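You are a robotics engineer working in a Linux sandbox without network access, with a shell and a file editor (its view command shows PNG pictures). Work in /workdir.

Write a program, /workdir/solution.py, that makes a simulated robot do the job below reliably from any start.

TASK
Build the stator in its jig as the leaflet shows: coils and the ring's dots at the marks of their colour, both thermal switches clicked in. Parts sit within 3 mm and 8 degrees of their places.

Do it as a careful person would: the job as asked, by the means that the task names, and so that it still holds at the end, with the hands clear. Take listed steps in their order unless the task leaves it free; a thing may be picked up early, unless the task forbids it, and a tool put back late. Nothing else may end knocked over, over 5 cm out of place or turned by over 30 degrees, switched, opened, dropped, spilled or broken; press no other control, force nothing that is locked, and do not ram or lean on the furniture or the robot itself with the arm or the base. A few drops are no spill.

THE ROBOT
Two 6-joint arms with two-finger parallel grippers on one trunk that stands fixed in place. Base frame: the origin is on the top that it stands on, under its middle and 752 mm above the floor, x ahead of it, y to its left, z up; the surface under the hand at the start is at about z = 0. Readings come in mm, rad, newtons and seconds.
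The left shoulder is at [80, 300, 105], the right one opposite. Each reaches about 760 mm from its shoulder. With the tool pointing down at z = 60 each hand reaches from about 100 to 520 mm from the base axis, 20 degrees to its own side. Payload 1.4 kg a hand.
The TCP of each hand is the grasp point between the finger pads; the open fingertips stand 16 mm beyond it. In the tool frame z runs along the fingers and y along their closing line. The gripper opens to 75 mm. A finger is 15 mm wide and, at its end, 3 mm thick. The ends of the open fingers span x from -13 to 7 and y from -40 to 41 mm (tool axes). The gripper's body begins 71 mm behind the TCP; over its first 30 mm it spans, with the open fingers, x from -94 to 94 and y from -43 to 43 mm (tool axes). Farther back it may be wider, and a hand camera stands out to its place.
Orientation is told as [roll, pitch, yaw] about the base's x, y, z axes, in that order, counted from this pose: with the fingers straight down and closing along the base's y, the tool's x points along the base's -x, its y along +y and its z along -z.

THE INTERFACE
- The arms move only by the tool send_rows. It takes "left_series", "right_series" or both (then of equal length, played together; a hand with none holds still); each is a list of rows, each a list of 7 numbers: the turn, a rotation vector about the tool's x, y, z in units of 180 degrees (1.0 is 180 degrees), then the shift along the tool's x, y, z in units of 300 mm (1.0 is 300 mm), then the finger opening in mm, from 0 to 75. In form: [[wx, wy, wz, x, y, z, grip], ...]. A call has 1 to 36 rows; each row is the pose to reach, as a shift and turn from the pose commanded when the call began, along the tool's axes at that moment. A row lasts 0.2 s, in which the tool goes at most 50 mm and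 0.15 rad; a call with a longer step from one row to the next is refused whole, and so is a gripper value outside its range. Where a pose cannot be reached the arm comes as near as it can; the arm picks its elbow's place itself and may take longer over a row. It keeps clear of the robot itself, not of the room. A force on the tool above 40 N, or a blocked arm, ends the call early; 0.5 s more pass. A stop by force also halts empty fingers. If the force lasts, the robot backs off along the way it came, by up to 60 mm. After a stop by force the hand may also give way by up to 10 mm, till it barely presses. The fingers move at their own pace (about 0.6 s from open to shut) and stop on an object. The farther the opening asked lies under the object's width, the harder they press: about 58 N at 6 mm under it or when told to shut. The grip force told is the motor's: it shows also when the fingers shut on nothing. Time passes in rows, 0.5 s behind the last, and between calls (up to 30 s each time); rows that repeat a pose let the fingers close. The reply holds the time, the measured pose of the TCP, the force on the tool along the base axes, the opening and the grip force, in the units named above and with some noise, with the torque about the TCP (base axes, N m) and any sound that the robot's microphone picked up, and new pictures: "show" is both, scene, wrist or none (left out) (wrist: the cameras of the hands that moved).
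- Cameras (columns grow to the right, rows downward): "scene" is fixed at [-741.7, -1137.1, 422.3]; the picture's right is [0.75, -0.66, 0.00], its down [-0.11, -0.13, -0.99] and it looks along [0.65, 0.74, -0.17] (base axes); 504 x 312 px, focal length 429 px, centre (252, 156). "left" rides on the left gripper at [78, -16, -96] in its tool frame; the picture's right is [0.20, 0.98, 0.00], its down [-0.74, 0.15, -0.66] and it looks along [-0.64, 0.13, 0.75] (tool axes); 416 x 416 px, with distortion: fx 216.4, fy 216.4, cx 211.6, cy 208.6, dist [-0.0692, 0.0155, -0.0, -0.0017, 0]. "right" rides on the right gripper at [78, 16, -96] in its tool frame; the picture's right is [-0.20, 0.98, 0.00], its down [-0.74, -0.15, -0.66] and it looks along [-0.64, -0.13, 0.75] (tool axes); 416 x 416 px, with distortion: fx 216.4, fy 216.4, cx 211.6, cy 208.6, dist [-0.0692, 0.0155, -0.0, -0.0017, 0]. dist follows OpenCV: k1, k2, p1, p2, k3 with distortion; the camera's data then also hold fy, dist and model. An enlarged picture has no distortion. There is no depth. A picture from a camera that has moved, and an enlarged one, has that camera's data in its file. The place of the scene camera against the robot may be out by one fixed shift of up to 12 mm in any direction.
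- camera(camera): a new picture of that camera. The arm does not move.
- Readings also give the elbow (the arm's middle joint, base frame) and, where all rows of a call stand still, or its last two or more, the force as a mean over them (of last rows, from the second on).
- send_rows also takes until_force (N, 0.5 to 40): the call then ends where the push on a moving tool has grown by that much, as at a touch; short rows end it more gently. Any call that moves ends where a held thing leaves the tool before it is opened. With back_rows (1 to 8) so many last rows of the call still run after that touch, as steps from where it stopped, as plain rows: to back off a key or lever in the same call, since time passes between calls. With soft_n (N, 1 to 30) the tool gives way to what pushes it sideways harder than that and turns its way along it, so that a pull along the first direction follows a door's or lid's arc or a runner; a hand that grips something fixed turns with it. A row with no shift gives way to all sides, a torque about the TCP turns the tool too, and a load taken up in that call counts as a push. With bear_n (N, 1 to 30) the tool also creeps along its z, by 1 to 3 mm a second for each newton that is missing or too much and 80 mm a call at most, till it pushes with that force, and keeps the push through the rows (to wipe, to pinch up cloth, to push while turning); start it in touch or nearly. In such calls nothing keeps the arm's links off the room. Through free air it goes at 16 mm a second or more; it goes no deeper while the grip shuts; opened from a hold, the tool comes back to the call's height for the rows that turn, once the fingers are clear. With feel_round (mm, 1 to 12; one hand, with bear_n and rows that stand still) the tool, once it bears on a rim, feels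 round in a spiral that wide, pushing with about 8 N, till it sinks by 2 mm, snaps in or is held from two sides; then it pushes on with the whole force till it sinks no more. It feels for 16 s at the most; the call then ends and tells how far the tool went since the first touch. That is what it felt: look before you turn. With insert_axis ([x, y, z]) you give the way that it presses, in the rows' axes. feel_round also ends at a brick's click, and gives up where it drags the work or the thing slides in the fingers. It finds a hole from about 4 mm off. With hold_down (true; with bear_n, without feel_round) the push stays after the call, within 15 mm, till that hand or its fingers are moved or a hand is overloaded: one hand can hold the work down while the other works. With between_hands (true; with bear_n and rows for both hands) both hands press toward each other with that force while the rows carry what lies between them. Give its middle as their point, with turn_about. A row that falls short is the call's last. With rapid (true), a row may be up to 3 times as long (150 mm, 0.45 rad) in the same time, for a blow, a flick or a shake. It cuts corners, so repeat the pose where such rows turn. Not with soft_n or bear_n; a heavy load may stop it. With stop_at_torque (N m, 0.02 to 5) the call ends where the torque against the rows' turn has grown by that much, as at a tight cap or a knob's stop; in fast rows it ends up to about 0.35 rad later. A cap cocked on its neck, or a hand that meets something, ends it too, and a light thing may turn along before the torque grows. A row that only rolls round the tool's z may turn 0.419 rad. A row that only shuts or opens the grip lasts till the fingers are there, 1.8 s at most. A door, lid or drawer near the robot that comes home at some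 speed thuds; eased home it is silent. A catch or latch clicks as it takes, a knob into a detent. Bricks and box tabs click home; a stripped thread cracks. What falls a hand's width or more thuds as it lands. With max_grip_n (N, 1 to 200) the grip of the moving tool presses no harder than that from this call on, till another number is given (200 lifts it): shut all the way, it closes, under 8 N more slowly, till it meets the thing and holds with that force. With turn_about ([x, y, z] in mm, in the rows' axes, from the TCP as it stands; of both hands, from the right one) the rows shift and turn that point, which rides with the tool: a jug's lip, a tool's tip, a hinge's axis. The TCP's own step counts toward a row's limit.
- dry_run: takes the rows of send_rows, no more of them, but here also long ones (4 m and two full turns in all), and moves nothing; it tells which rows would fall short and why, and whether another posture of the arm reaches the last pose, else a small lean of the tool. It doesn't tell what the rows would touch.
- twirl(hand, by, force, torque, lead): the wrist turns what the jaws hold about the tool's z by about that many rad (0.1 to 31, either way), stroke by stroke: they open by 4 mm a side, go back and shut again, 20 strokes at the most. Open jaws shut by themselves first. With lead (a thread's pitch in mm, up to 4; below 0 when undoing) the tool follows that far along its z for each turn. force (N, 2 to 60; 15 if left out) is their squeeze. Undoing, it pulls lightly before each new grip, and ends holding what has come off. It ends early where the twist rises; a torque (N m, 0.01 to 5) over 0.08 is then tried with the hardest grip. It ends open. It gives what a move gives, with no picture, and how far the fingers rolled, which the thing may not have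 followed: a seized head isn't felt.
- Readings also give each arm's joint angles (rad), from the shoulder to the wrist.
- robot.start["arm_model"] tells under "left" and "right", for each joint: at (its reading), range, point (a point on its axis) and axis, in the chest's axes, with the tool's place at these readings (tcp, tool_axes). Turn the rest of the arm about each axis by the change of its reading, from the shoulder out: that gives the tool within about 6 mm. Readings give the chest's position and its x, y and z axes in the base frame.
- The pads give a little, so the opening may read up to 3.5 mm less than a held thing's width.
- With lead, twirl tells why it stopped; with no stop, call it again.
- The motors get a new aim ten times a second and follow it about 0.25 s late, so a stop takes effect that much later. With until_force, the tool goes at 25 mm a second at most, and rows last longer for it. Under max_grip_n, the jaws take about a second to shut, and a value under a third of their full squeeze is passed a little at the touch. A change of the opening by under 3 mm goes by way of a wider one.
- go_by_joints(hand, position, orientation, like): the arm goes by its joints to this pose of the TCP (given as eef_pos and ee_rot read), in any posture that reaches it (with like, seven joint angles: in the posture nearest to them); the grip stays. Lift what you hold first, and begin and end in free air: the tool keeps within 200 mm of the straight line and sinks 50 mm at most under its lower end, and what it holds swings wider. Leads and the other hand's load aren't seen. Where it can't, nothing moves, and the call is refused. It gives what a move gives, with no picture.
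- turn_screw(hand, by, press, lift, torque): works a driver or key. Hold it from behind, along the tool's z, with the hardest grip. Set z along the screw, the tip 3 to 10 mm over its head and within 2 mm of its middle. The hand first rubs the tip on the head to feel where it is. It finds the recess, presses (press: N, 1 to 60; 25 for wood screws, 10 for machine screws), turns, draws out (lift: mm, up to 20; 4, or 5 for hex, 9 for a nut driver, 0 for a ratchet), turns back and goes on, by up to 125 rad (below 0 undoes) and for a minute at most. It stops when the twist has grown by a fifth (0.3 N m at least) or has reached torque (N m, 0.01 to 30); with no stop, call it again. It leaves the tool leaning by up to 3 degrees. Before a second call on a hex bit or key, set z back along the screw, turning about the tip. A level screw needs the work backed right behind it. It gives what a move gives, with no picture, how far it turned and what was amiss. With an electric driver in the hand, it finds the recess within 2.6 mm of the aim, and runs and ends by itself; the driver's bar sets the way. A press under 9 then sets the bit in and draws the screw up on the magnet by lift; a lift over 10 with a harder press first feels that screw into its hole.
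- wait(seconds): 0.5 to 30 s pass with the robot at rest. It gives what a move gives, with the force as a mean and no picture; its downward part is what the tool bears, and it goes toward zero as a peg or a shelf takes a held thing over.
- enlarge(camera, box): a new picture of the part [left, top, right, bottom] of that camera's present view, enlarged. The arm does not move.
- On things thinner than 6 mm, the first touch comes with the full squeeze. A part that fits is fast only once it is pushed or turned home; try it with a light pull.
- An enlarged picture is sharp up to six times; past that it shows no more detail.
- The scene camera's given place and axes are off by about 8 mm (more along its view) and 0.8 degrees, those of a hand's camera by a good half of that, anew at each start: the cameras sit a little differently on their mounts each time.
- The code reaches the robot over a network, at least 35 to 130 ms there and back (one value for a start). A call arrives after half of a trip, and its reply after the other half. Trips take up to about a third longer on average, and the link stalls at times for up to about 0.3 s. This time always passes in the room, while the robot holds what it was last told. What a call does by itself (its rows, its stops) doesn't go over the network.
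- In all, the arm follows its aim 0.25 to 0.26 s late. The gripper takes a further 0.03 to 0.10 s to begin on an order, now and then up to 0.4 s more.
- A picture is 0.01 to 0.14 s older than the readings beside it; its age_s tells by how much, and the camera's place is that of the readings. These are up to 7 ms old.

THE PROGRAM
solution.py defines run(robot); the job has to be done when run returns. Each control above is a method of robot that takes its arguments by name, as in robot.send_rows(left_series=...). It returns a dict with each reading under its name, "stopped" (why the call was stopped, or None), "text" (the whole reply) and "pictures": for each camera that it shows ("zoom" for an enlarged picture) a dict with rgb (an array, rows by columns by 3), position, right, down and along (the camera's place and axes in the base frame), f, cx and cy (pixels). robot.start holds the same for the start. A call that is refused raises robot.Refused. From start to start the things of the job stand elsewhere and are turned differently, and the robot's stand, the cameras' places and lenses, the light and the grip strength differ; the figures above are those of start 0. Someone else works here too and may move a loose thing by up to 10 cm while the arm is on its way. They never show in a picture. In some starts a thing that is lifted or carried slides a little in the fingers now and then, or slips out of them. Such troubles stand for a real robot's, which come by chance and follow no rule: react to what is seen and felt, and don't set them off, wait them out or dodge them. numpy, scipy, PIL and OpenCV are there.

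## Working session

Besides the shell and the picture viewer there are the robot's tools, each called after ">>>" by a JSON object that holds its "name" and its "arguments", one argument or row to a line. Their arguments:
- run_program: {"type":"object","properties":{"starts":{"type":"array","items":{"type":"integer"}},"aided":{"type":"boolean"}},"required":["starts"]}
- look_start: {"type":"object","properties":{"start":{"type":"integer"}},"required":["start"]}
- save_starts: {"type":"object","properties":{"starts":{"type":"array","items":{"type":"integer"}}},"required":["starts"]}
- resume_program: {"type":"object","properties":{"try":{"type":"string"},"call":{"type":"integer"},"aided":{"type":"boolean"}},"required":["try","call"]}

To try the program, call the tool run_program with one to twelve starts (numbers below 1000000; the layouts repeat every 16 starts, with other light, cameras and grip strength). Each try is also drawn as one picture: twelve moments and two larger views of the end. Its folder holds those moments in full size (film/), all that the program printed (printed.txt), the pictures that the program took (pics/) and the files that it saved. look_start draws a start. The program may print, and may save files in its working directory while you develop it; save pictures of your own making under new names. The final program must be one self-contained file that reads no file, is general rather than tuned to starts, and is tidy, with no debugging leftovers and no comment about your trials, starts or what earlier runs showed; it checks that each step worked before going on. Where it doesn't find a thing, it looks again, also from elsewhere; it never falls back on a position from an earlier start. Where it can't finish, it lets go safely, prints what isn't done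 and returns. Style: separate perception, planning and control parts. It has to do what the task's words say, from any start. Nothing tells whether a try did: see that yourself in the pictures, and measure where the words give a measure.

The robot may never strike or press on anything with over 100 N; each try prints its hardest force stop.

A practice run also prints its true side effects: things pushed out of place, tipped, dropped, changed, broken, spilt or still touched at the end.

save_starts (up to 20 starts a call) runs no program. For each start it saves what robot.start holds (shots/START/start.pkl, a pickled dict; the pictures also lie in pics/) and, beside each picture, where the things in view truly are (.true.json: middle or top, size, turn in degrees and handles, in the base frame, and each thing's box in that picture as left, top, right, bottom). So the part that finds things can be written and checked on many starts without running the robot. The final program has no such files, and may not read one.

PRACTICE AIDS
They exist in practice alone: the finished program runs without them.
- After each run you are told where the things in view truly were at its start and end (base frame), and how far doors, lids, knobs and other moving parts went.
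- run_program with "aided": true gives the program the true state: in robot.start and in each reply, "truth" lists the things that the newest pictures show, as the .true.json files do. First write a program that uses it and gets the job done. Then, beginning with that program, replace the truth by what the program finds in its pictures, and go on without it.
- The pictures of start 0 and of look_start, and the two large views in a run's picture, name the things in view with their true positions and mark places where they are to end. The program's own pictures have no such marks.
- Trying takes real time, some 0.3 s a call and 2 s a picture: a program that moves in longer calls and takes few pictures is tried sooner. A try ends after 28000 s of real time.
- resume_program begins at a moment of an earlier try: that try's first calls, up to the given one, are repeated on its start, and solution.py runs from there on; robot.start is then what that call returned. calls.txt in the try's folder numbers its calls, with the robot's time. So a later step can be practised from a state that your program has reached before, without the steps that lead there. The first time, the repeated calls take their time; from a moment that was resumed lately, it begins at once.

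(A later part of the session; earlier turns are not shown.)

```bash
cd /workdir && sed -n 291,535p src/e_planning.py; cat src/f_control.py
```

```text
        if len(options) < 120 and room(joints) > 0.08 and is_roomy(model, bench, joints, 35):
            eye = unit(model.camera(joints)[:3, 3] - centre)
            if eye[2] > 0.6:
                slope = model.sensitivity(joints, 0.0, centre) * model.SPREAD
                options.append((joints, slope / np.array([.3, .3, .3, .0015, .0015, .0015])[:, None]))
    information, chosen = np.eye(len(model.SPREAD)), []
    while options and len(chosen) < count:
        gains = [np.linalg.slogdet(information + slope.T @ slope)[1] for _, slope in options]
        joints, slope = options.pop(int(np.argmax(gains)))
        information += slope.T @ slope
        chosen.append(joints)
    return chosen[:1] + sorted(chosen[1:], key=lambda joints: joints[5])


def route(model, bench, start, goal, opening, load=None):
    """Joint waypoints from start to goal that pass over the low things and round the tall ones, or None."""
    def bulk(joints):
        tool = model.tool(joints)
        return hand_bulk(tool, opening) + ([(load.part.body, tool @ load.pose)] if load else [])

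    def raised(joints, extra=0.0):
        steps = [joints]
        for _ in range(12):
            missing = ceiling + extra - lowest(bulk(steps[-1]))
            if missing < 1:
                break
            tool = shift(z=min(missing + 1, 25)) @ model.tool(steps[-1])
            inward = unit((shoulder(model.side) - tool[:3, 3]) * (1, 1, 0))
            pivot, least = load.pose[:3, 3] if load else PAD, min(8, self_gap(steps[-1], opening))
            options = (reach(model, shift(*pull * inward) @ tool, 20 * DEG, pivot) for pull in (0, 4, -4, 10, -10, 20, -20))
            steps.append(next((joints for joints in options if joints is not None and self_gap(joints, opening) >= least), steps[-1]))
        return steps

    @functools.cache
    def is_free(first, second):
        a, b = nodes[first], nodes[second]
        for joints in np.linspace(a, b, int(abs(b - a).max() / 0.06) + 3)[1:-1]:
            scene = bulk(joints)
            spare = 12 * min(1, abs(joints - a).max() / 0.3, abs(joints - b).max() / 0.3)  # the ends may lie nearer
            if lowest(scene) < floor or self_gap(joints, opening) < spare + nearest or gap(scene, tall, 13) < spare:
                return False
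        return True

    ceiling, tall = bench.ceiling(load and load.part), bench.tall_things(model.side)
    up, down = raised(start), raised(goal)[::-1]
    nodes = [up[-1], down[0]]
    floor = min(ceiling - 6, *(lowest(bulk(joints)) - 3 for joints in nodes))
    nearest = min(0, *(self_gap(joints, opening) - 2 for joints in nodes))
    if is_free(0, 1):
        return up[1:] + down
    bearings = -SIDES[model.side] * np.linspace(start[0], goal[0], 3)
    bearings = [*bearings, bearings.min() - 0.4, bearings.max() + 0.4]
    rolls = {round(SIDES[model.side] * joints[5], 2) for joints in (start, goal, 0 * goal)}
    detours = [overlook(model, *station) for station in itertools.product(bearings, (150, 200, 290, 380), rolls)]
    detours = [joints for joints in detours if joints is not None and bench.is_in_bounds(hand_bulk(model.tool(joints), opening))]
    nodes += [raised(joints, 25)[-1] for joints in nodes + detours if self_gap(joints, opening) > nearest]
    lengths = np.array([[0.3 + np.linalg.norm(a - b) for a in nodes] for b in nodes])
    while True:
        distances, previous = dijkstra(lengths, indices=1, return_predecessors=True)
        if np.isinf(distances[0]):
            return None
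        path = [0]
        while path[-1] != 1:
            path.append(previous[path[-1]])
        blocked = next((edge for edge in itertools.pairwise(path) if not is_free(*sorted(edge))), None)
        if blocked is None:
            return up[1:] + [nodes[index] for index in path[1:-1]] + down
        lengths[blocked] = lengths[blocked[::-1]] = np.inf


# ---- Choosing grips and carries ----

def posture_cost(model, tool, opening, lean=10 * DEG):
    """Cost of bringing the tool to a pose, by its tilt, its view, and how near the arm comes to its limits.

    lean: how far the tool may lean on its way there.
    """
    tilt = np.arccos(np.clip(-tool[2, 2], -1, 1)) / DEG
    if tilt > 72 or apart(tool[:3, 3], shoulder(model.side)) > 760 or lowest(hand_bulk(tool, opening)) < 0:
        return np.inf
    cost = tilt / 40 + (tilt / 42) ** 2 + 2 * max(0, (tool @ model.mount)[2, 2] + 0.45)
    for pose, allowed in ((tool, 0), (drawn_back(tool, 30), lean)):
        joints = reach(model, pose, allowed, PAD)
        if joints is None or joints[2] < LEAST_ELBOW or (spare := self_gap(joints, opening)) < 2:
            return np.inf
        cost += 0.05 / room(joints) + (7 / spare) ** 2
    return cost


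def clearance_cost(bench, side, others, tool, opening):
    """Cost of the open hand's nearness to other things; only the fingertips may come right down to the bench."""
    hand = hand_bulk(tool, opening)
    least = min(gap(hand, others, 6), gap(hand, bench.tall_things(side), 12) - 6, lowest(hand[2:]) - 1)
    if abs(tool[2, 1]) > 0.15:
        least = gap(hand_bulk(drawn_back(tool, 25), opening), others, least)
    return np.inf if least < 0.5 else 3 / least - 0.5


def widest_opening(bench, part, tool, width):
    """How far the fingers can open round a part without coming near another thing."""
    others = bench.low_things(part)
    hands = ((spare, hand_scene(tool, width + spare)) for spare in (20, 16, 12, 9, 7))
    return width + next((spare for spare, hand in hands if gap(hand, others, 2) >= 2 and lowest(hand) > -1), 5)


class Stand:
    """A pose that a part is taken from or brought to, with the cost of each way (arm and grip) of holding it there."""

    def __init__(self, models, bench, part, pose, others, toll=0.0, is_seat=False):
        self.bench, self.part, self.pose, self.others, self.is_seat = bench, part, pose, others, is_seat
        self.spare = 4 if is_seat else 10
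        self.ways = list(itertools.product(models, part.sort.grips))
        self.costs = np.array([posture_cost(models[side], pose @ grip.tool, grip.width + self.spare, 0 if is_seat else 10 * DEG)
                               + (grip.cost + toll) / 2 + 5 * (is_seat and grip.is_sideways) for side, grip in self.ways])
        self.lifts = {}  # for the ways whose clearance has been reckoned: how far above this pose the part is let go

    def reckon_clearance(self, way):
        side, grip = self.ways[way]
        lifts = [lift for lift in (0, 10, 20, 30) if lift == 0 or self.is_seat and grip.is_sideways and lift < self.part.sort.rim - 15]
        cost, self.lifts[way] = min((lift / 10 + clearance_cost(self.bench, side, self.others, shift(z=lift) @ self.pose @ grip.tool,
                                                                grip.width + self.spare), lift) for lift in lifts)
        self.costs[way] += cost


class Move:
    """One carry, to a seat or to a place on the bench; its cost covers all carries up to the seat."""

    def __init__(self, cost, start, way, goal):
        self.cost, self.part, self.start, self.goal = cost, start.part, start.pose, goal.pose
        self.side, self.grip = start.ways[way]
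        self.is_final, self.lift = goal.is_seat, goal.lifts[way]


def cheapest_move(starts, seats, stops=()):
    """The first carry of the cheapest chain from one of some starts, by way of stops on the bench, to a seat; or None."""
    goals = [*seats, *stops]
    while True:
        table = np.array([goal.costs for goal in goals])
        onward = np.r_[np.zeros(len(seats)), np.full(len(stops), np.inf)]
        for _ in range(3 if stops else 0):
            onward[len(seats):] = (table + (table + onward[:, None]).min(0)).min(1)[len(seats):] + REGRIP_COST
        by_way = (table + onward[:, None]).min(0)
        stand = min(starts, key=lambda start: (start.costs + by_way).min())
        cost, carries = (stand.costs + by_way).min(), []
        if np.isinf(cost):
            return None
        while not stand.is_seat:
            way = (stand.costs + by_way).argmin()
            carries.append((stand, way, goals[(table[:, way] + onward).argmin()]))
            stand = carries[-1][2]
        unsure = [(stand, way) for start, way, goal in carries for stand in (start, goal) if way not in stand.lifts]
        if not unsure:
            return Move(cost, *carries[0])
        unsure[0][0].reckon_clearance(unsure[0][1])


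def free_places(bench, part):
    """Places on the bench where a part can be set down, well apart, those near the jig first."""
    clearing = Body([(prism(circle(part.body.radius + 22, 12), 0, 60), 'bench', 0)])
    others = bench.low_things() + bench.tall_things('left') + bench.tall_things('right')
    grid = itertools.product(np.arange(140, 560, 20), np.arange(-440, 441, 20))
    chosen = []
    for place in sorted(grid, key=lambda place: apart(place, bench.jig[:3, 3])):
        if all(apart(place, other) > 90 for other in chosen) and gap([(clearing, shift(*place))], others, 1) >= 1:
            chosen.append(place)
            yield shift(*place)


def next_move(models, bench, kind):
    """The next carry for a kind of part: into a seat if that can be done well, else by way of the bench."""
    parts = [part for part in bench.loose(kind) if bench.is_over_jig(part.centre)] or bench.loose(kind)
    starts = [Stand(models, bench, part, pose, bench.low_things(part)) for part in parts for pose in part.twins]
    for start in starts:
        start.costs += [start.part.tolls.get((side, grip.key), 0) for side, grip in start.ways]
    seats = [Stand(models, bench, parts[0], pose, bench.low_things(*parts), is_seat=True) for pose in bench.seats(kind)]
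    if len(starts) == len(seats) == 2:  # the first of a pair should leave the second a seat that it can take
        plans = [[cheapest_move([start], [seat]) for start, seat in zip(starts, order)] for order in (seats, seats[::-1])]
        moves = min(plans, key=lambda plan: sum(move.cost if move else 20 for move in plan))
        move = min(filter(None, moves), key=lambda move: move.cost, default=None)
    else:
        move = cheapest_move(starts, seats)
    if move and move.cost < 7:
        return move
    sort, stops, places = parts[0].sort, [], list(itertools.islice(free_places(bench, parts[0]), 10))
    rounds = [(place, [0]) for place in places] + [(place, range(1, len(sort.rests))) for place in places]
    for count, (place, sides) in enumerate(rounds):
        stops += [Stand(models, bench, parts[0], place @ pose, bench.low_things(), sort.rests[index][1])
                  for index in sides if sort.rests[index][1] < np.inf for pose in sort.resting_poses(index, 45)]
        move = cheapest_move(starts, seats, stops)
        if move and move.cost < 7 + count:
            break
    return move


def rescue(models, bench, part):
    """For a part that no usual grip gets at: an arm, a grip and a skew of the hand that do; or None."""
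    grips = part.sort.grips + (box_grips(part.body) if part.body in (WEDGE, SWITCH) else [])
    others, pose, options = bench.low_things(part), part.twins[0], []
    for side, grip, angle in itertools.product(models, grips, (0, 11, -11, 22, -22)):
        skewed = inverse(pose @ grip.tool) @ turn(Z, angle * DEG, apply(pose @ grip.tool, PAD)) @ pose @ grip.tool
        cost = posture_cost(models[side], pose @ grip.tool @ skewed, grip.width + 10) + abs(angle) / 10 + part.tolls.get((side, grip.key), 0)
        options += [(cost, side, grip, skewed)] * bool(cost < np.inf)
    best, least = None, np.inf
    for cost, side, grip, skewed in sorted(options, key=lambda option: option[0]):
        if cost < least and (cost := cost + clearance_cost(bench, side, others, pose @ grip.tool @ skewed, grip.width + 10)) < least:
            best, least = (side, grip, skewed), cost
    return best


def parking_pose(model, bench, load):
    """Where and how a part in the fingers can be set on the bench, or None."""
    sort, opening = load.part.sort, load.grip.width + 10
    for place in itertools.islice(free_places(bench, load.part), 20):
        options = []
        for index, (_, toll) in enumerate(sort.rests):
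            for angle in np.arange(0, 360, 30) * DEG:
                goal = place @ turn(Z, angle) @ sort.rests[index][0]
                options.append((toll + 3 * bool(index), goal))
        hanging = turn(Z, bearing_to(model.side, place[:3, 3])) @ frame(DOWN) @ load.pose  # to be laid down anyhow
        options.append((15, place @ shift(z=-lowest([(load.part.body, hanging)] + hand_scene(frame(DOWN), 0))) @ hanging))
        options = [(toll + posture_cost(model, goal @ inverse(load.pose), opening), goal) for toll, goal in options]
        for cost, goal in sorted(options, key=lambda option: option[0]):
            if cost < np.inf and clearance_cost(bench, model.side, bench.low_things(load.part), goal @ inverse(load.pose), opening) < 2:
                return goal
    return None


def eased(goal, load):
    """A pose on the bench, tipped a little if the hand would else meet the bench before the part does."""
    hinge, options = (goal @ inverse(load.pose))[:3, 1], []
    for angle in np.array([0, 3, -3, 6, -6, 9, -9, 12, -12]) * DEG:
        pose = turn(hinge, angle, apply(goal, load.part.body.centre)) @ goal
        pose = shift(z=-lowest([(load.part.body, pose)])) @ pose
        options.append((min(4, lowest(hand_bulk(pose @ inverse(load.pose), load.grip.width + 10)[2:])), pose))
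    return max(options, key=lambda option: option[0])[1]


def pressing_way(models, bench, part):
    """The arm and the grip in whose pose a seated part is best pressed down."""
    stand = Stand(models, bench, part, part.pose, bench.low_things(part), is_seat=True)
    while (way := stand.costs.argmin()) not in stand.lifts:
        stand.reckon_clearance(way)
    return stand.ways[way]


# ======================================================================================
# Control
# ======================================================================================

FRICTION = np.array([0.3, 0.5, 0.45, 0.4, 0.4, 0.35]) * DEG  # how far a moving joint trails its command
STIFFNESS = np.array([80, 80, 80, 10, 10, 10])  # N m per rad
SHAKE = np.array([0.4, 0.65, -0.65, 0.45, 0.5, -0.48]) * DEG


class Failure(Exception):
    """A step did not work."""


class Arm:
    """One arm, led by joint angles. Rows count from the last command, so that command is kept track of."""

    def __init__(self, robot, side):
        self.robot, self.side, self.reply = robot, side, robot.start
        self.opening, self.balance = 75.0, np.ones(3)
        self.load = self.pressed = None  # what it holds, and the part that it last gripped or pressed on
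        self.trim, self.arrivals = np.array([0, 0, -0.2, 0, 0, 0]) * DEG, 3  # what the joints fall short by, on average
        self.lens = robot.start['pictures'][side]
        self.model = ArmModel(side, inverse(self._tool_reading()) @ camera_reading(self.lens))
        self.command = self.joints
        self.anchor()

    def _tool_reading(self):
        rotation = Rotation.from_euler('xyz', self.reply[self.side + '_ee_rot']).as_matrix()
        return frame(rotation @ DOWN, self.reply[self.side + '_eef_pos'])

    def _joints_at(self, tool):
        joints = backward(self.side, tool)
        return np.delete(self.reply[self.side + '_joint angles'], 2) if joints is None else joints

    @property
    def joints(self):
        return self._joints_at(self._tool_reading())

    @property
    def tool(self):
        return self.model.tool(self.joints, self.command - self.holding(self.joints))

    @property
    def width(self):
        return self.reply[self.side + '_width']

    @property
    def is_empty(self):
        return self.width < 1.5

    def pushing(self, joints, point, force):
        """How far the commands must lead the joints for a force (N, base axes) at a point of the tool."""
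        tool, points, axes = chain(self.side, joints)
        return np.cross(axes, apply(tool, point) - points) @ force / 1000 / STIFFNESS

    def holding(self, joints, share=1.0):
        """The command that holds the arm, and a share of its load's weight, at some joint angles."""
        if not self.load:
            return joints + self.trim
        part = self.load.part
        return joints + self.trim + self.pushing(joints, apply(self.load.pose, part.body.centre), share * part.sort.weight * Z)

    def anchor(self):
        """Commands the pose that the arm stands in, so that the command is known again."""
        self.command = np.clip(self.holding(self.joints), JOINT_LOW + 0.01, JOINT_HIGH - 0.01)
        tool = forward(self.side, self.command)
        with contextlib.suppress(self.robot.Refused):
            self.reply = self.robot.go_by_joints(
                hand=self.side, position=tool[:3, 3].tolist(), like=np.insert(self.command, 2, 0).tolist(),
                orientation=Rotation.from_matrix(tool[:3, :3] @ DOWN).as_euler('xyz').tolist())

    def play(self, commands, opening=None):
        """Sends one row for each joint command; steps that are too long for a row are split."""
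        self.opening = self.opening if opening is None else float(np.clip(opening, 0, 75))
        path, last = [], self.command
        for goal in np.clip(commands, JOINT_LOW + 0.004, JOINT_HIGH - 0.004):
            for count in itertools.count(1):
                steps = np.linspace(last, goal, count + 1)
                tools = [forward(self.side, joints) for joints in steps]
                if all(np.linalg.norm(a[:3, 3] - b[:3, 3]) < 42 and angle_between(a, b) < 0.135 for a, b in zip(tools, tools[1:])):
                    break
            path += zip(steps[1:], tools[1:])
            last = goal
        for first in range(0, len(path), 36):
            origin = inverse(forward(self.side, self.command))
            twists = [to_twist(origin @ tool) for _, tool in path[first:first + 36]]
            rows = [[*(twist[3:] / np.pi).tolist(), *(twist[:3] / 300).tolist(), self.opening] for twist in twists]
            try:
                self.reply = self.robot.send_rows(**{self.side + '_series': rows})
            except self.robot.Refused as refusal:
                raise Failure(refusal) from None
            self.command = path[first + len(rows) - 1][0]
            if self.pressed and 'snap' in str(self.reply.get('heard')):
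                self.pressed.clicked = True
            trouble = self.reply['stopped'] or ('out of reach' in self.reply['text'] and 'the arm fell short')
            if trouble:
                self.anchor()
                raise Failure(trouble)
            if self.load and self.is_empty:
                raise Failure('it has left the fingers')

    def shaken(self, joints, strength=2.0, count=10):
        """Commands that swing round a goal and die away: friction then holds the joints close to it."""
        sizes = np.linspace(strength, 0.45, count) * (-1) ** np.arange(count)
        return [self.holding(joints) + SHAKE * size for size in np.repeat(sizes, 2)] + [self.holding(joints)]

    def go(self, waypoints, opening=None, shake=0.0):
        """Passes through joint waypoints and ends near the last one, the nearer the more it shakes there."""
        steps = np.diff([self.joints] + list(waypoints), axis=0)
        commands = [self.holding(joints) + FRICTION * np.tanh(step / (0.2 * DEG)) for joints, step in zip(waypoints, steps)]
        self.play(commands + (self.shaken(waypoints[-1], shake) if shake else commands[-1:]), opening)
        if shake and not (self.load and self.load.part.sort.weight > 2):
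            self.arrivals += 1
            self.trim += np.clip(waypoints[-1] - self.joints, -0.5 * DEG, 0.5 * DEG) / min(self.arrivals, 10)
        if shake >= 1.5: ARRIVALS.append((self.side, waypoints[-1], self.joints, shake, bool(self.load)))  #dbg

    def joints_for(self, tool, about=PAD):
        """Joints for a tool pose; near the wrist's limit the tool leans about one of its points."""
        joints = reach(self.model, tool, 20 * DEG, about, 0.015)
        joints = self.model.joints(tool) if joints is None else joints
        if room(joints) < -0.06:
            raise Failure('out of reach')
        return joints

    def slide(self, start, goal, pace, about=PAD):
        """Moves the tool along a line, by so many mm a swing, with a dither that takes the friction out."""
        count = int(np.ceil(np.linalg.norm(goal[:3, 3] - start[:3, 3]) / pace / 2)) * 2 + 2
        twist, commands = to_twist(inverse(start) @ goal), []
        for k in range(1, count + 1):
            joints = self.joints_for(start @ from_twist(twist * k / count), about)
            commands += [self.holding(joints) + SHAKE * 1.1 * (-1) ** (k + 1)] * 2
        self.play(commands + self.shaken(joints, 1.2, 6))

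    def bear(self, joints, point, forces, dither=0.0):
        """Stays sprung to some joint angles and adds a force at a point of the tool, one for each row."""
        self.play([self.holding(joints) + self.pushing(joints, point, force) + SHAKE * dither * (-1) ** (k // 2) * (k < len(forces) - 1)
                   for k, force in enumerate(forces)])

    def draw_back(self, distance):
        """Takes the open fingers off a part, with care over the first stretch."""
        start = self.tool
        self.slide(start, drawn_back(start, 12), 4)
        self.go([self.joints_for(drawn_back(start, step)) for step in np.linspace(18, distance, 3)])

    def set_fingers(self, opening):
        self.play([self.command] * 5, opening)

    def look(self, point=None, size=None):
        """A picture of the whole view, or an enlarged one of a patch of that size (mm) round a point."""
        if point is None:
            return self._picture(self.robot.camera(camera=self.side)['pictures'][self.side])
        lens = Picture(self.lens, self.tool @ self.model.mount, 1)
        half = np.clip(size / 2 * lens.scale(point), 35, lens.size.min() / 2)
        middle = np.clip(lens.project(point), half, lens.size - half)
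        box_ = [int(edge) for edge in np.r_[middle - half, middle + half]]
        return self._picture(self.robot.enlarge(camera=self.side, box=box_)['pictures']['zoom'])

    def _picture(self, data):
        picture = Picture(data, np.eye(4), self.balance)
        picture.data, picture.opening = data, self.width
        picture.joints = self._joints_at(camera_reading(data) @ inverse(self.model.nominal_mount))
        picture.lead = self.command - self.holding(picture.joints)
        return self.pose_picture(picture)

    def pose_picture(self, picture):
        """Gives one of this arm's pictures the poses of the camera and the hand, by the present model."""
        picture.pose = self.model.camera(picture.joints, picture.lead)
        picture.eye, picture.tool = picture.pose[:3, 3], picture.pose @ inverse(self.model.mount)
        picture.hand = hand_scene(picture.tool, picture.opening)
        return picture
```

```bash
cd /workdir && sed -n 1,330p src/g_job.py
```

```text
# ======================================================================================
# The job
# ======================================================================================

NUDGES = twist_grid(np.arange(-6, 6.1), np.arange(-6, 6.1), 0, 0, 0, np.arange(-6, 6.1, 2) * DEG)
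FROM_VIEW_TO_VIEW = certainty(.3, .3, .2, .001, .001, .002)  # how well the camera's steps are known
PRESS = (.3, .6, 1, 1, 1, 1, 1, 1, 1)  # the share of the full push, row by row
SNUG = [(.2, 4), (.4, 4), (.6, 4), (.8, 4), *[(1, 4)] * 5, (.7, 5), (.5, 6), *[(.3, 7)] * 4]  # the share of the pull, and the push


class Cell:
    """The robot at its bench: moves the arms about and keeps the picture of the bench up to date."""

    def __init__(self, robot):
        self.arms = {side: Arm(robot, side) for side in SIDES}
        self.bench = Bench()
        self.busy = set(SIDES)  # the arms that are not parked

    @property
    def models(self):
        return {side: arm.model for side, arm in self.arms.items()}

    @property
    def arms_in_turn(self):
        return sorted(self.arms.values(), key=lambda arm: arm.side not in self.busy)

    def body_of(self, kind):
        return {'yoke': YOKE, 'wedge': WEDGE, 'switch': SWITCH, 'ring': ring_body(self.bench.marks), **COILS}[kind]

    # ---- Getting about ----

    def travel(self, arm, goal, opening=None, shake=0.0):
        """Takes an arm to some joint angles, once the other one is out of the way."""
        for side in self.busy - {arm.side}:
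            self.park(self.arms[side])
        self.busy.add(arm.side)
        self._follow_route(arm, goal, opening, shake)

    def park(self, arm):
        if arm.side in self.busy:
            self._follow_route(arm, overlook(arm.model, self.bench.parking(arm.side), PARKING_RADIUS))
            self.busy.remove(arm.side)

    def _follow_route(self, arm, goal, opening=None, shake=0.0):
        waypoints = route(arm.model, self.bench, arm.joints, goal, max(opening or 0, arm.width), arm.load)
        if waypoints is None:
            raise Failure('no free way')
        if opening is not None and opening > arm.width + 3 and lowest(hand_scene(arm.tool, 0)) < self.bench.ceiling() - 8:
            arm.go(waypoints[:3])
            waypoints = waypoints[2:] or waypoints[-1:]
        arm.go(waypoints, opening, shake)

    def visit(self, arm, stations):
        """Takes the open hand to each of some joint angles that it can get to, and yields there."""
        for joints in stations:
            try:
                self.travel(arm, joints, 75)
            except Failure as failure:
                print(' visit', failure)  #dbg
                continue
            yield

    # ---- Finding things ----

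    def set_up(self):
        """Finds the jig and the leaflet, and calibrates both arms."""
        bench, sweep, sightings = self.bench, [], []

        def repose():
            for arm, picture in sweep:
                arm.pose_picture(picture)
            return [picture for _, picture in sweep]

        def sight(arm, picture):
            found = find_jig(picture, (bench.jig, bench.marks))
            if found:
                sightings.append((arm.side, picture.joints, picture.lead, inverse(picture.pose) @ found[1], found[3]))
                bench.jig = calibrate(self.models, sightings, bench.jig)

        for arm in self.arms.values():
            pictures = []
            for bearing, opening in ((-5, 75), (-50, 40), (-32, 75), (-15, 20), (20, 60)):
                arm.go([overlook(arm.model, SIDES[arm.side] * bearing * DEG, 170)], opening)
                pictures.append(arm.look())
            arm.balance = white_balance([picture.data for picture in pictures])
            for picture in pictures:
                picture.rgb *= arm.balance
            arm.model.mount = fit_mount(pictures, arm.model.mount)
            sweep += [(arm, picture) for picture in pictures]
        bench.leaflet = find_leaflet(repose())
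        finds = [find_jig(picture) for picture in repose()]
        for radius, arm, bearing in itertools.product((300, 400), self.arms.values(), (-50, -25, 0)):
            joints = overlook(arm.model, SIDES[arm.side] * bearing * DEG, radius)
            for _ in self.visit(arm, [joints] if not any(finds) and is_roomy(arm.model, bench, joints, 25) else []):
                sweep.append((arm, arm.look()))
                finds.append(find_jig(sweep[-1][1]))
        if not any(finds):
            raise Failure('the jig is nowhere to be seen')
        _, pose, bench.marks, _ = max(filter(None, finds), key=lambda entry: entry[0])
        bench.jig, self.busy = shift(pose[0, 3], pose[1, 3], PLATE_TOP) @ turn(Z, heading(pose)), set(SIDES)
        for arm, picture in sweep:
            repose()
            sight(arm, picture)
        bench.leaflet = find_leaflet(repose())
        for arm in self.arms.values():
            for _ in self.visit(arm, calibration_poses(arm.model, bench, 10)):
                sight(arm, arm.look(bench.jig[:3, 3], 230))
        bench.leaflet = find_leaflet(repose())
        print('jig', bench.jig[:3, 3], heading(bench.jig) / DEG, ''.join(s[0][0] for s in sightings), bench.leaflet and bench.leaflet[1][:3, 3])  #dbg

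    def clues(self, arm, kinds):
        """What the arm's view hints at, by dark outlines and by the colours of some kinds: (kind, point, heading or None)."""
        bench, picture = self.bench, arm.look()
        known = bench.low_things() + bench.tall_things(arm.side) + picture.hand
        outlines = [clue for clue in dark_outlines(picture, picture.hand) if cast(known, picture.eye, unit(clue[1] - picture.eye)[None])[3][0] < 0]
        return [clue for clue in outlines + colour_patches(picture, known, kinds) if apart(clue[1], bench.jig[:3, 3]) < WORK_RADIUS]

    def identify(self, arm, kind, point, angle):
        """Looks for a kind of thing that stands near a point: its pose, and how sure that is."""
        if kind == 'rack':
            bodies, size = [(RACK, np.eye(4))] + [(WEDGE, slot) for slot in RACK_SLOTS], 340
            poses, span, shown = [turn(Z, angle + k * 2.5 * DEG) for k in range(-3, 4)], 55, 1.0
        else:
            bodies, size = [(self.body_of(kind), np.eye(4))], 2 * self.body_of(kind).radius + 50
            poses, span, shown = sort_of(kind).resting_poses(0, 7.5 if kind == 'yoke' else 12), 27, 0.5
        pose, sureness = locate(arm.look(point, size), bodies, poses, point, span, self.bench.low_things(), shown)
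        print(kind, point, pose[:3, 3], round(heading(pose) / DEG), round(sureness, 2))  #dbg
        return pose, sureness

    def take_stock(self, arm):
        """Notes the rack and the standing parts that show in the arm's view; goes nearer to what is doubtful."""
        bench, clues, doubts = self.bench, self.clues(arm, {*COLOURS, 'ring', 'switch'}), []
        eye, count = (arm.tool @ arm.model.mount)[:3, 3], len(bench.parts)

        def is_news(kind, point):
            fresh = [(part.body, part.pose) for part in bench.parts[count:]]
            return ((bench.rack is None if kind == 'rack' else kind in bench.missing() - {'wedge'})
                    and cast(fresh, eye, unit(point - eye)[None])[3][0] < 0
                    and all(apart(point, part.centre) > 25 for part in bench.parts) and apart(point, bench.jig[:3, 3]) > 90)

        def note(kind, pose):
            if kind == 'rack':
                bench.rack = RACK, pose
                bench.parts += [Part('wedge', WEDGE, pose @ slot) for slot in RACK_SLOTS]
            elif all(apart(pose[:3, 3], part.pose[:3, 3]) > 15 for part in bench.parts):
                bench.parts.append(Part(kind, self.body_of(kind), pose))

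        for kind, point, angle in clues:
            if is_news(kind, point):
                pose, sureness = self.identify(arm, kind, point, angle)
                if sureness > (0.88 if kind == 'rack' else 0.55):
                    note(kind, pose)
                elif sureness > 0.2:
                    doubts.append((kind, point, pose))
        for kind, point, pose in doubts:
            if is_news(kind, point):
                place = np.r_[pose[:2, 3], point[2]]
                for _ in self.visit(arm, itertools.islice(viewpoints(arm.model, bench, place, 300 if kind == 'rack' else 220), 1)):
                    pose, sureness = self.identify(arm, kind, place, heading(pose))
                    if sureness > 0.47:
                        note(kind, pose)

    def rounds(self, is_needed):
        """Takes the arms over the bench, first near and then far, for as long as that is needed; yields each at each station."""
        for stations in ([(-5, 170), (35, 170), (35, 330), (0, 330), (-35, 330), (-45, 170), (-80, 170)],
                         [(75, 170), (120, 160), (-120, 160), (-160, 160), (-65, 300), (-20, 430), (15, 430)]):
            for arm in self.arms_in_turn:
                for bearing, radius in stations:
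                    joints = overlook(arm.model, SIDES[arm.side] * bearing * DEG, radius)
                    if is_needed() and is_roomy(arm.model, self.bench, joints):
                        yield from (arm for _ in self.visit(arm, [joints]))

    def survey(self):
        for arm in self.rounds(self.bench.missing):
            self.take_stock(arm)

    def examine(self, arm, kind, point):
        """Looks from two sides for a part that may lie anyhow near a point, or have fallen into a seat; notes it."""
        bench, body, sort = self.bench, self.body_of(kind), sort_of(kind)
        for arm in sorted(self.arms.values(), key=lambda other: other is not arm):
            stations = list(itertools.islice(viewpoints(arm.model, bench, point, 210, (0.9, -0.9, 0, 1.6, -1.6)), 2))
            if len(stations) == 2:
                break
        span = max(40, body.radius)
        pictures = [arm.look(point, 2 * (body.radius + span) + 10) for _ in self.visit(arm, stations)]
        if len(pictures) < 2:
            return
        seats = [seat for seat in bench.seats(kind) if apart(seat[:3, 3], point) < 40]
        resting = [pose for index in range(len(sort.rests)) for pose in sort.resting_poses(index, 12)]
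        most_tilt = np.pi if len(sort.rests) > 1 else 55 * DEG
        low, tall = bench.low_things(), bench.tall_things(arm.side)
        pose, sureness = max([locate_anyhow(pictures, body, resting, most_tilt, point, span, low, tall)]
                             + [locate_over_seat(pictures, body, seat, sort.rim + 2, low) for seat in seats],
                             key=lambda entry: entry[1])
        print(' examine', kind, point, sureness, pose is not None and (apply(pose, body.centre), pose[2, :3], heading(pose) / DEG), arm.robot.n)  #dbg
        if sureness > 0.45:
            part = Part(kind, body, by_its_nose(pictures, pose) if kind == 'wedge' else pose)
            for seat in seats:
                error = to_twist(inverse(seat) @ pose)
                if np.hypot(*error[:2]) < 2.5 and error[2] < sort.rim - 3 and np.linalg.norm(error[3:]) < 6 * DEG:
                    part.pose, part.seated = seat, True
            bench.parts.append(part)

    def search(self, kind):
        """Looks for the parts that have gone astray, first round the point where the last one was."""
        bench, examined = self.bench, []
        spot = bench.losses[-1][1] if bench.losses else bench.jig[:3, 3]

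        def wanted():
            return bench.missing() & {kind, *(lost for lost, _ in bench.losses)}

        def follow_clues(arm):
            clues = sorted(self.clues(arm, wanted()), key=lambda clue: apart(clue[1], spot))
            for lost, point, _ in [clue for clue in clues if clue[0] in wanted()][:4]:
                is_known = any(part.kind == lost and np.linalg.norm(point - part.centre) < part.body.radius for part in bench.parts[count:])
                if lost in wanted() and not is_known and all(lost != other or apart(point, place) > 20 for other, place in examined):
                    examined.append((lost, point))
                    self.examine(arm, lost, point)

        count, checked = len(bench.parts), set()
        for arm in self.arms_in_turn:
            stations = itertools.islice(viewpoints(arm.model, bench, spot * (1, 1, 0), 290), 3)
            for _ in self.visit(arm, (joints for joints in stations if wanted())):
                for part in [part for part in bench.parts[:count] if not part.seated and apart(part.centre, spot) < 120]:
                    if part not in checked and self.is_in_view(arm, part):
                        checked.add(part)
                        part.information = None
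                        if not self.inspect(arm, part):
                            bench.strike_off(part)
                            count -= 1
                follow_clues(arm)
                if kind in wanted() and bench.is_over_jig(spot) and None not in checked:
                    checked.add(None)
                    self.examine(arm, kind, min([spot] + [apply(seat, self.body_of(kind).centre) for seat in bench.seats(kind)],
                                                key=lambda point: apart(point, spot) + 60 * (point is spot)))
        for arm in self.rounds(wanted):
            follow_clues(arm)
        bench.losses = [loss for loss in bench.losses if loss[0] in bench.missing()]
        if kind in bench.missing():
            raise Failure('it is nowhere to be seen')

    # ---- Measuring ----

    def is_in_view(self, arm, part):
        tool = arm.tool
        lens = Picture(arm.lens, tool @ arm.model.mount, 1)
        return colour_agreement(lens, [(part.body, part.pose)], hand_scene(tool, arm.width) + self.bench.low_things(part))[1] > 0.65

    def inspect(self, arm, part):
        """Corrects the pose of a loose part by one more view from nearby; tells whether it was there."""
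        picture, origin = arm.look(part.centre, 2 * part.body.radius + 30), shift(*part.centre)
        view = picture, origin, [(part.body, inverse(origin) @ part.pose)], picture.hand + self.bench.low_things(part)
        if part.information is None:
            prior = certainty(.9, .9, .35, .0015, .0015, .014) if part.rests_level else certainty(.9, .9, .9, .01, .01, .014)
            motion, information, share = search_edges(view, NUDGES, prior, 0.001)
        else:
            motion, information, share = fit_edges([view], part.information, (2.5, 1.2, 0.8, 0.6))
        print(' inspect', round(share, 2), tw(motion))  #dbg
        if share > 0.5:
            part.pose = origin @ motion @ inverse(origin) @ part.pose
            part.information = loosened(information, FROM_VIEW_TO_VIEW)
        return share > 0.5

    def find_again(self, arm, part):
        """Makes sure of a loose part's pose; one that is not there is struck off."""
        if self.inspect(arm, part):
            return
        picture = arm.look(part.centre, 2 * part.body.radius + 50)
        poses = [turn(Z, angle * DEG) @ part.pose for angle in range(0, 360, 12)]
        pose, sureness = locate(picture, [(part.body, np.eye(4))], poses, part.centre, 17, self.bench.low_things(part))
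        print(' again', round(sureness, 2), tw(inverse(part.pose) @ pose))  #dbg
        if sureness < 0.55:
            self.bench.strike_off(part)
            raise Failure('it is not where it was')
        part.pose = pose
        raise Failure('it has shifted')

    def check_hold(self, arm, may_have_turned=False):
        """Measures how the part lies in the fingers."""
        load, body = arm.load, arm.load.part.body
        picture = arm.look(apply(arm.tool @ load.pose, body.centre), 2 * body.radius + 25)
        view = picture, picture.tool @ shift(*PAD), [(body, shift(*-PAD) @ load.pose)], picture.hand + self.bench.low_things(load.part)
        load.slip = find_slip(view, may_have_turned) @ load.slip
        print(' hold', tw(load.slip), 'width', arm.width)  #dbg

    def register(self, arm, guide=None):
        """Looks at the jig and corrects the pose of a part that is seated in it.

        Returns the motion from the world as known to the world as this view has it, and the tool's pose.
        """
        def fit(movers, others):
            view = picture, bench.jig, [(body, inverse(bench.jig) @ pose) for body, pose in movers], hand + others
            motion, _, share = fit_edges([view], certainty(2, 2, 1, .003, .003, .01), (3, 1.5, 0.8, 0.6))
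            print('   world', round(share, 2), tw(motion))  #dbg
            return bench.jig @ motion @ inverse(bench.jig) if share > 0.5 else None

        bench, picture = self.bench, arm.look(self.bench.jig[:3, 3], 200)
        hand = picture.hand + ([(arm.load.part.body, picture.tool @ arm.load.pose)] if arm.load else [])
        jig, seated = bench.fixed()[:1], [(part.body, part.pose) for part in bench.parts if part.seated]
        world = fit(jig, seated)
        if world is None:  # from low down no mark shows: go by what is seated
            world = fit(seated, jig) if seated else None
            return np.eye(4) if world is None else world, picture.tool
        if guide:
            others = hand + [(body, world @ pose) for body, pose in bench.low_things(guide, arm.load.part)]
            view = picture, world @ guide.pose, [(guide.body, np.eye(4))], others
            motion, _, share = fit_edges([view], certainty(1, 1, .2, 1e-4, 1e-4, .02), (1.5, 0.8, 0.6))
            print('   guide', round(share, 2), tw(motion))  #dbg
            if share > 0.55:
                guide.pose = guide.pose @ shift(motion[0, 3], motion[1, 3]) @ turn(Z, heading(motion))
            elif 0 < share < 0.4:
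                guide.confirmed = False
        return world, picture.tool

    def seat_error(self, arm, part):
        """How a part in the arm's view sits, as a twist from its seat; None if it does not show there."""
        world, _ = self.register(arm)
        others = [(body, world @ pose) for body, pose in self.bench.low_things(part)]
        picture = arm.look(part.centre + 8 * Z, 2 * part.body.radius + 40)
        lifts = twist_grid(0, 0, np.arange(-1, min(part.sort.rim + 6, 36), 0.5), 0, 0, 0)
        motion, _, share = search_edges((picture, world @ part.pose, [(part.body, np.eye(4))], picture.hand + others), lifts,
                                        certainty(.5, .5, 3, .01, .01, .02))
        print(' seated', round(share, 2), tw(motion), np.array(colour_agreement(picture, [(part.body, world @ part.pose @ motion)], picture.hand + others)))  #dbg
        return to_twist(motion) if share > 0.45 else None

    # ---- Handling ----

    def pick(self, arm, part, grip, skewed=np.eye(4)):
        """Grips a part and lifts it a little; the hand may come skewed against the grip."""
        def tool_at(distance):
```

```bash
cd /workdir && sed -n 331,644p src/g_job.py
```

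```text
            return drawn_back(part.pose @ grip.tool @ skewed, distance)

        opening, part.information = grip.width + 11, None
        part.tolls[arm.side, grip.key] = part.tolls.get((arm.side, grip.key), 0) + 2
        above = max(8, highest([(part.body, part.pose)]) + 10 - lowest(hand_scene(tool_at(0), opening)[:2]))
        self.travel(arm, arm.joints_for(tool_at(above + 10)), opening)
        self.find_again(arm, part)
        arm.go([arm.joints_for(tool_at(above))], shake=2)
        self.find_again(arm, part)
        arm.slide(tool_at(above), tool_at(0), 5)
        aim = np.zeros(3)
        for tries_left in (3, 2, 1, 0):
            self.inspect(arm, part)
            slip = to_twist(inverse(arm.tool @ shift(*PAD)) @ tool_at(0) @ shift(*PAD))
            print(' at grip', tw(from_twist(slip)))  #dbg
            if (abs(slip[:3]) < (3, 2.5, 2.2)).all() or not tries_left:
                break
            aim += 0.3 * slip[:3]
            arm.go([arm.joints_for(tool_at(0) @ shift(*aim))])
        if grip.is_sideways and lowest(hand_scene(tool_at(0), opening)) < lowest([(part.body, part.pose)]) + 2 and part.pose[2, 2] < 0.5:
            arm.bear(arm.joints_for(tool_at(0) @ shift(*aim)), FINGERTIP * Z, [-force * Z for force in (1, 2, 2, 2, 2)], 0.5)
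            slip = to_twist(inverse(arm.tool @ shift(*PAD)) @ tool_at(0) @ shift(*PAD))
            print(' touched', tw(from_twist(slip)))  #dbg
        arm.set_fingers(0)
        if arm.is_empty or abs(arm.width - grip.width) > 3.5:
            print(' width', arm.width)  #dbg
            arm.set_fingers(opening)
            arm.draw_back(30)
            raise Failure('no grip')
        start, arm.load = arm.tool, Load(part, grip, from_twist(slip * (1, 0, 1, 0, 1, 0)))  # the pads have squared it up
        arm.pressed, part.seated, part.confirmed, part.clicked = part, False, False, False
        arm.go([arm.joints_for(shift(z=z) @ start) for z in (0, 0, 5, 10, 15, 20, 30)])
        self.check_hold(arm)

    def let_go(self, arm, pose):
        """Opens the fingers round a part that has been brought to a pose, and draws back."""
        part, width = arm.load.part, arm.load.grip.width
        part.pose, part.tolls, arm.load = pose, {}, None
        arm.play([arm.joints] * 2)
        arm.set_fingers(widest_opening(self.bench, part, arm.tool, width))
        arm.draw_back(30)

    def put_down(self, arm, goal):
        """Sets the part in the fingers on the bench."""
        def tool_at(lift):
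            return shift(z=lift) @ pose @ inverse(load.pose)

        load, pose, centre = arm.load, goal, apply(goal, arm.load.part.body.centre)
        self.travel(arm, arm.joints_for(tool_at(65)))
        picture = arm.look()
        if not is_vacant(picture, centre, load.part.body.radius, picture.hand + [(load.part.body, picture.tool @ load.pose)]):
            self.bench.clutter.append((Body([(prism(circle(25, 8), 0, 60), 'bench', 0)]), shift(*centre[:2])))
            raise Failure('the place is taken')
        arm.go([arm.joints_for(tool_at(z)) for z in (45, 22)], shake=1.6)
        self.check_hold(arm)
        pose = eased(goal, load)
        foot = apply(load.pose @ inverse(pose), centre * (1, 1, 0))
        arm.slide(tool_at(22), tool_at(1), 5, foot)
        arm.bear(arm.joints_for(tool_at(0), foot), foot, [-force * Z for force in (0, 1, 2, 3, 3, 3, 3)], 0.5)
        print(' down', tw(inverse(goal) @ arm.tool @ load.pose))  #dbg
        self.let_go(arm, goal)

    def tamp(self, part, proud):
        """Presses on a seated part, which stands so many mm proud, with shut fingers; returns the arm."""
        side, grip = pressing_way(self.models, self.bench, part)
        arm, tool = self.arms[side], part.pose @ grip.tool
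        tool = shift(z=min(highest([(part.body, part.pose)]), apply(tool, PAD)[2] + 9) - lowest(hand_scene(tool, 0)[:2])) @ tool
        self.travel(arm, arm.joints_for(shift(z=proud + 15) @ tool), 0, 1.6)
        world, arm.pressed = self.register(arm)[0], part
        arm.slide(shift(z=proud + 15) @ world @ tool, shift(z=1) @ world @ tool, 4)
        arm.bear(arm.joints_for(world @ tool), FINGERTIP * Z, [-1.3 * part.sort.push * share * Z for share in PRESS], 0.5)
        arm.go([arm.joints_for(shift(z=z) @ tool) for z in (0, 5, 12, 22, proud + 22)])
        arm.set_fingers(40)
        return arm


class Insertion:
    """Threads the part that an arm holds into a seat, down to a height above it at which it is let go."""

    def __init__(self, cell, arm, seat, release_height):
        self.cell, self.arm, self.part, self.sort = cell, arm, arm.load.part, arm.load.part.sort
        self.guide = cell.bench.guide(self.part.kind)
        self.from_guide = inverse(self.guide.pose) @ seat if self.guide else seat
        self.seat, self.release_height, self.toe = seat, release_height, np.zeros(3)
        self.aim, self.sightings = np.zeros(3), (1.2 / (0.3 + 0.25 * self.sort.weight)) ** 2

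    @property
    def place(self):
        """The seat in the world as known."""
        return self.guide.pose @ self.from_guide if self.guide else self.from_guide

    def tool_at(self, pose):
        return self.seat @ shift(*self.aim) @ pose @ inverse(self.arm.load.pose)

    def joints_at(self, pose):
        return self.arm.joints_for(self.tool_at(pose), apply(self.arm.load.pose, self.toe))

    def slide(self, start, goal, pace):
        self.arm.slide(self.tool_at(start), self.tool_at(goal), pace, apply(self.arm.load.pose, self.toe))

    def offset(self, look=False):
        """Where the toe is, from its place in the seat."""
        tool = self.arm.tool
        if look:
            world, tool = self.cell.register(self.arm, self.guide)
            self.seat = world @ self.place
        pose = inverse(self.seat) @ tool @ self.arm.load.pose
        print('  offset', look, apply(pose, self.toe) - self.toe, tw(pose)[3:], self.arm.reply[self.arm.side + '_contact_force'])  #dbg
        return apply(pose, self.toe) - self.toe

    def bear(self, joints, forces, dither=0.0):
        self.arm.bear(joints, apply(self.arm.load.pose, self.toe), np.array(forces) @ self.seat[:3, :3].T, dither)

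    def is_lined_up(self, pose):
        """Looks how far the toe hangs from a pose, and learns from that unless it rests on something."""
        error = self.offset(look=True) - apply(pose, self.toe) + self.toe
        if error[2] < 3:
            self.sightings += 1
            self.aim -= np.clip(error, -5, 5) / self.sightings
        return error[2] >= 3 or np.hypot(*error[:2]) < 1.8

    def shove(self):
        """Slides the part over the rim that it rests on toward its hole, till it sinks or has passed it."""
        start, joints = self.offset(look=True), self.arm.joints
        way = unit(-start * (1, 1, 0))
        for force in np.arange(1.0, 4.7, 0.4):
            self.bear(joints, [(force - less) * way - 5 * Z for less in (0.3, 0.2, 0.1, 0, 0)], 0.7)
            now = self.offset()
            if now[2] < start[2] - 1.8 or now @ way > 1.2 + 0.6 * force:
                break

    def enter(self, pose, entry):
        """From a pose above the seat, sets the part on the rim and gets its toe into the hole."""
        above = shift(z=3.5) @ entry
        self.slide(pose, above, 6)
        for _ in range(2):
            if self.is_lined_up(above):
                break
            self.arm.go([self.joints_at(above)], shake=1.6)
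        self.bear(self.joints_at(entry), [-force * Z for force in (0, 1, 2, 3, 4, 4)])
        if self.offset()[2] > self.sort.rim - 2:
            self.shove()
        if self.sort.snug:
            pull = -self.sort.snug * unit(np.r_[self.sort.slack, 0])
            self.bear(self.joints_at(entry), [share * pull - force * Z for share, force in SNUG], 0.7)

    def press_home(self):
        """Pushes the part onto its seat; a switch, once it is surely in its socket, ever harder till it clicks."""
        for push in (0.25, 1, 1.25, 1.5) if self.part.kind == 'switch' else (1,):
            self.bear(self.joints_at(np.eye(4)), [-self.sort.push * push * share * Z for share in PRESS], 0.8)
            if self.part.clicked or self.offset()[2] > 4:
                break
        if self.part.kind == 'switch' and not self.part.clicked:
            self.cell.check_hold(self.arm, may_have_turned=True)

    def descend(self):
        """Slides the part down its hole; tells whether it got there."""
        def is_home():
            return self.part.clicked or goal == self.release_height and self.offset()[2] < goal + max(2.5, self.sort.rim / 8)

        jams = 0
        while jams < 2 and (lift := self.offset()[2]) < self.sort.rim + 8:
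            goal = max(self.release_height, lift - 14)
            self.slide(shift(z=lift), shift(z=goal), 4)
            if goal == 0:
                self.press_home()
            if not is_home() and (goal == self.release_height or self.offset()[2] > goal + 3.5):
                jams += 1
                self.cell.check_hold(self.arm)
                if jams < 2 and not is_home():
                    self.shove()
            if is_home():
                return True
        return False

    def run(self):
        """Leaves the part in its seat."""
        cell, arm = self.cell, self.arm
        pose = shift(z=max(cell.bench.ceiling(self.part) - self.seat[2, 3] - 6, self.sort.rim + 6))
        cell.travel(arm, self.joints_at(pose), shake=1.6)
        for attempt in range(4):
            self.toe, entry = self.sort.entry((-1) ** attempt)
            self.is_lined_up(pose)
            cell.check_hold(arm, may_have_turned=attempt > 0)
            self.enter(pose, entry)
            if self.descend():
                self.part.seated = True
                return cell.let_go(arm, self.place)
            self.slide(shift(z=self.offset()[2]), pose, 8)
        raise Failure('it does not go in')


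def confirm(cell, part):
    """Looks whether a part sits in its seat, and presses it down if it stands proud or has not clicked."""
    def measured(arm):
        if apart(arm.tool[:3, 3], part.centre) < 60 and (error := cell.seat_error(arm, part)) is not None:
            return error
        for arm in cell.arms_in_turn:
            for _ in cell.visit(arm, itertools.islice(viewpoints(arm.model, cell.bench, part.centre, 170), 3)):
                if (error := cell.seat_error(arm, part)) is not None:
                    return error
        cell.bench.strike_off(part)
        raise Failure('it is not in its seat')

    error = measured(cell.arms_in_turn[0])
    for _ in range(2):
        if error[2] > 2 or part.kind == 'switch' and not part.clicked:
            error = measured(cell.tamp(part, max(0, error[2])))
    if np.linalg.norm(error[:3]) > 3 or part.kind == 'switch' and not part.clicked and error[2] > 0.7:
        part.pose, part.seated = part.pose @ from_twist(error), False
        raise Failure('it does not sit right')
    part.confirmed = True


def free_hands(cell):
    """After a mishap, leaves the arms with empty fingers."""
    for arm in cell.arms.values():
        if arm.load and arm.is_empty:
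            arm.load.part.pose = arm.tool @ arm.load.pose
            cell.bench.strike_off(arm.load.part)
            arm.load = None
        if arm.load:
            goal = parking_pose(arm.model, cell.bench, arm.load)
            if goal is None:
                raise Failure('no room to put it down')
            cell.put_down(arm, goal)


def dislodge(cell, kind):
    """Moves a part that lies hemmed in to a free place."""
    part = max(cell.bench.loose(kind), key=lambda part: cell.bench.is_over_jig(part.centre))
    way = rescue(cell.models, cell.bench, part)
    if way is None:
        cell.bench.strike_off(part)
        raise Failure('there is no way to carry it')
    side, grip, skewed = way
    print('== rescue', kind, side, part.centre, (part.pose @ grip.tool)[2, :3], grip.width, tw(skewed), cell.arms[side].robot.n)  #dbg
    part.pose = part.twins[0]
    cell.pick(cell.arms[side], part, grip, skewed)
    free_hands(cell)


def carry(cell, kind):
    """Takes one part of a kind to its seat, or to where it can be gripped anew."""
    move = next_move(cell.models, cell.bench, kind)
    if move is None:
        return dislodge(cell, kind)
    arm, part = cell.arms[move.side], move.part
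    print('==', kind, move.side, move.cost, move.is_final, move.lift, move.part.centre, (move.start @ move.grip.tool)[2, :3], move.grip.width, arm.robot.n)  #dbg
    part.pose = move.start
    cell.pick(arm, part, move.grip)
    if move.is_final:
        Insertion(cell, arm, move.goal, move.lift).run()
    else:
        cell.put_down(arm, move.goal)


def unfinished(bench):
    """The kinds of which some part is not known to sit right, in the leaflet's order."""
    return [kind for kind, count in WANTED.items() if sum(part.confirmed for part in bench.seated(kind)) < count]


def assemble(cell):
    """Takes one step after another till all parts sit right, or till too many steps in a row bring no progress."""
    bench, most_seated, idle_steps = cell.bench, 0, 0
    while unfinished(bench):
        kind = unfinished(bench)[0]
        try:
            free_hands(cell)
            doubtful = [part for part in bench.seated(kind) if not part.confirmed]
            if doubtful:
                confirm(cell, doubtful[0])
                CHECKPOINT(cell, 'done ' + kind)  #dbg
            elif kind in bench.missing():
                cell.search(kind)
            else:
                carry(cell, kind)
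        except Failure as failure:
            print(f'{kind}: {failure}')
            MISHAP(cell, kind, failure)  #dbg
            idle_steps += 1
        seated = sum(part.confirmed for part in bench.parts)
        most_seated, idle_steps = max(most_seated, seated), 0 if seated > most_seated else idle_steps + 1
        if idle_steps > 24:
            raise Failure(f'a {kind} could not be found, reached or fitted')


def withdraw(cell):
    """Sets down whatever the fingers hold and takes both arms away from the work."""
    for step in [functools.partial(free_hands, cell)] + [functools.partial(cell.park, arm) for arm in cell.arms_in_turn]:
        for _ in range(3):
            try:
                step()
                break
            except Failure as failure:
                print(f'withdrawing: {failure}')


def run(robot):
    cell = Cell(robot)
    try:
        cell.set_up()
        cell.survey()
        CHECKPOINT(cell, 'survey ' + str(cell.bench.missing()))  #dbg
        assemble(cell)
        for part in cell.bench.seated('ring') + cell.bench.seated('switch'):  # a last look, after all pressing
            part.confirmed = False
        assemble(cell)
    except Failure as failure:
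        print(f'giving up: {failure}')
        MISHAP(cell, 'END', failure)  #dbg
    withdraw(cell)
    left_over = unfinished(cell.bench)
    print('not done: ' + ', '.join(left_over) if left_over else 'the stator is built')
```

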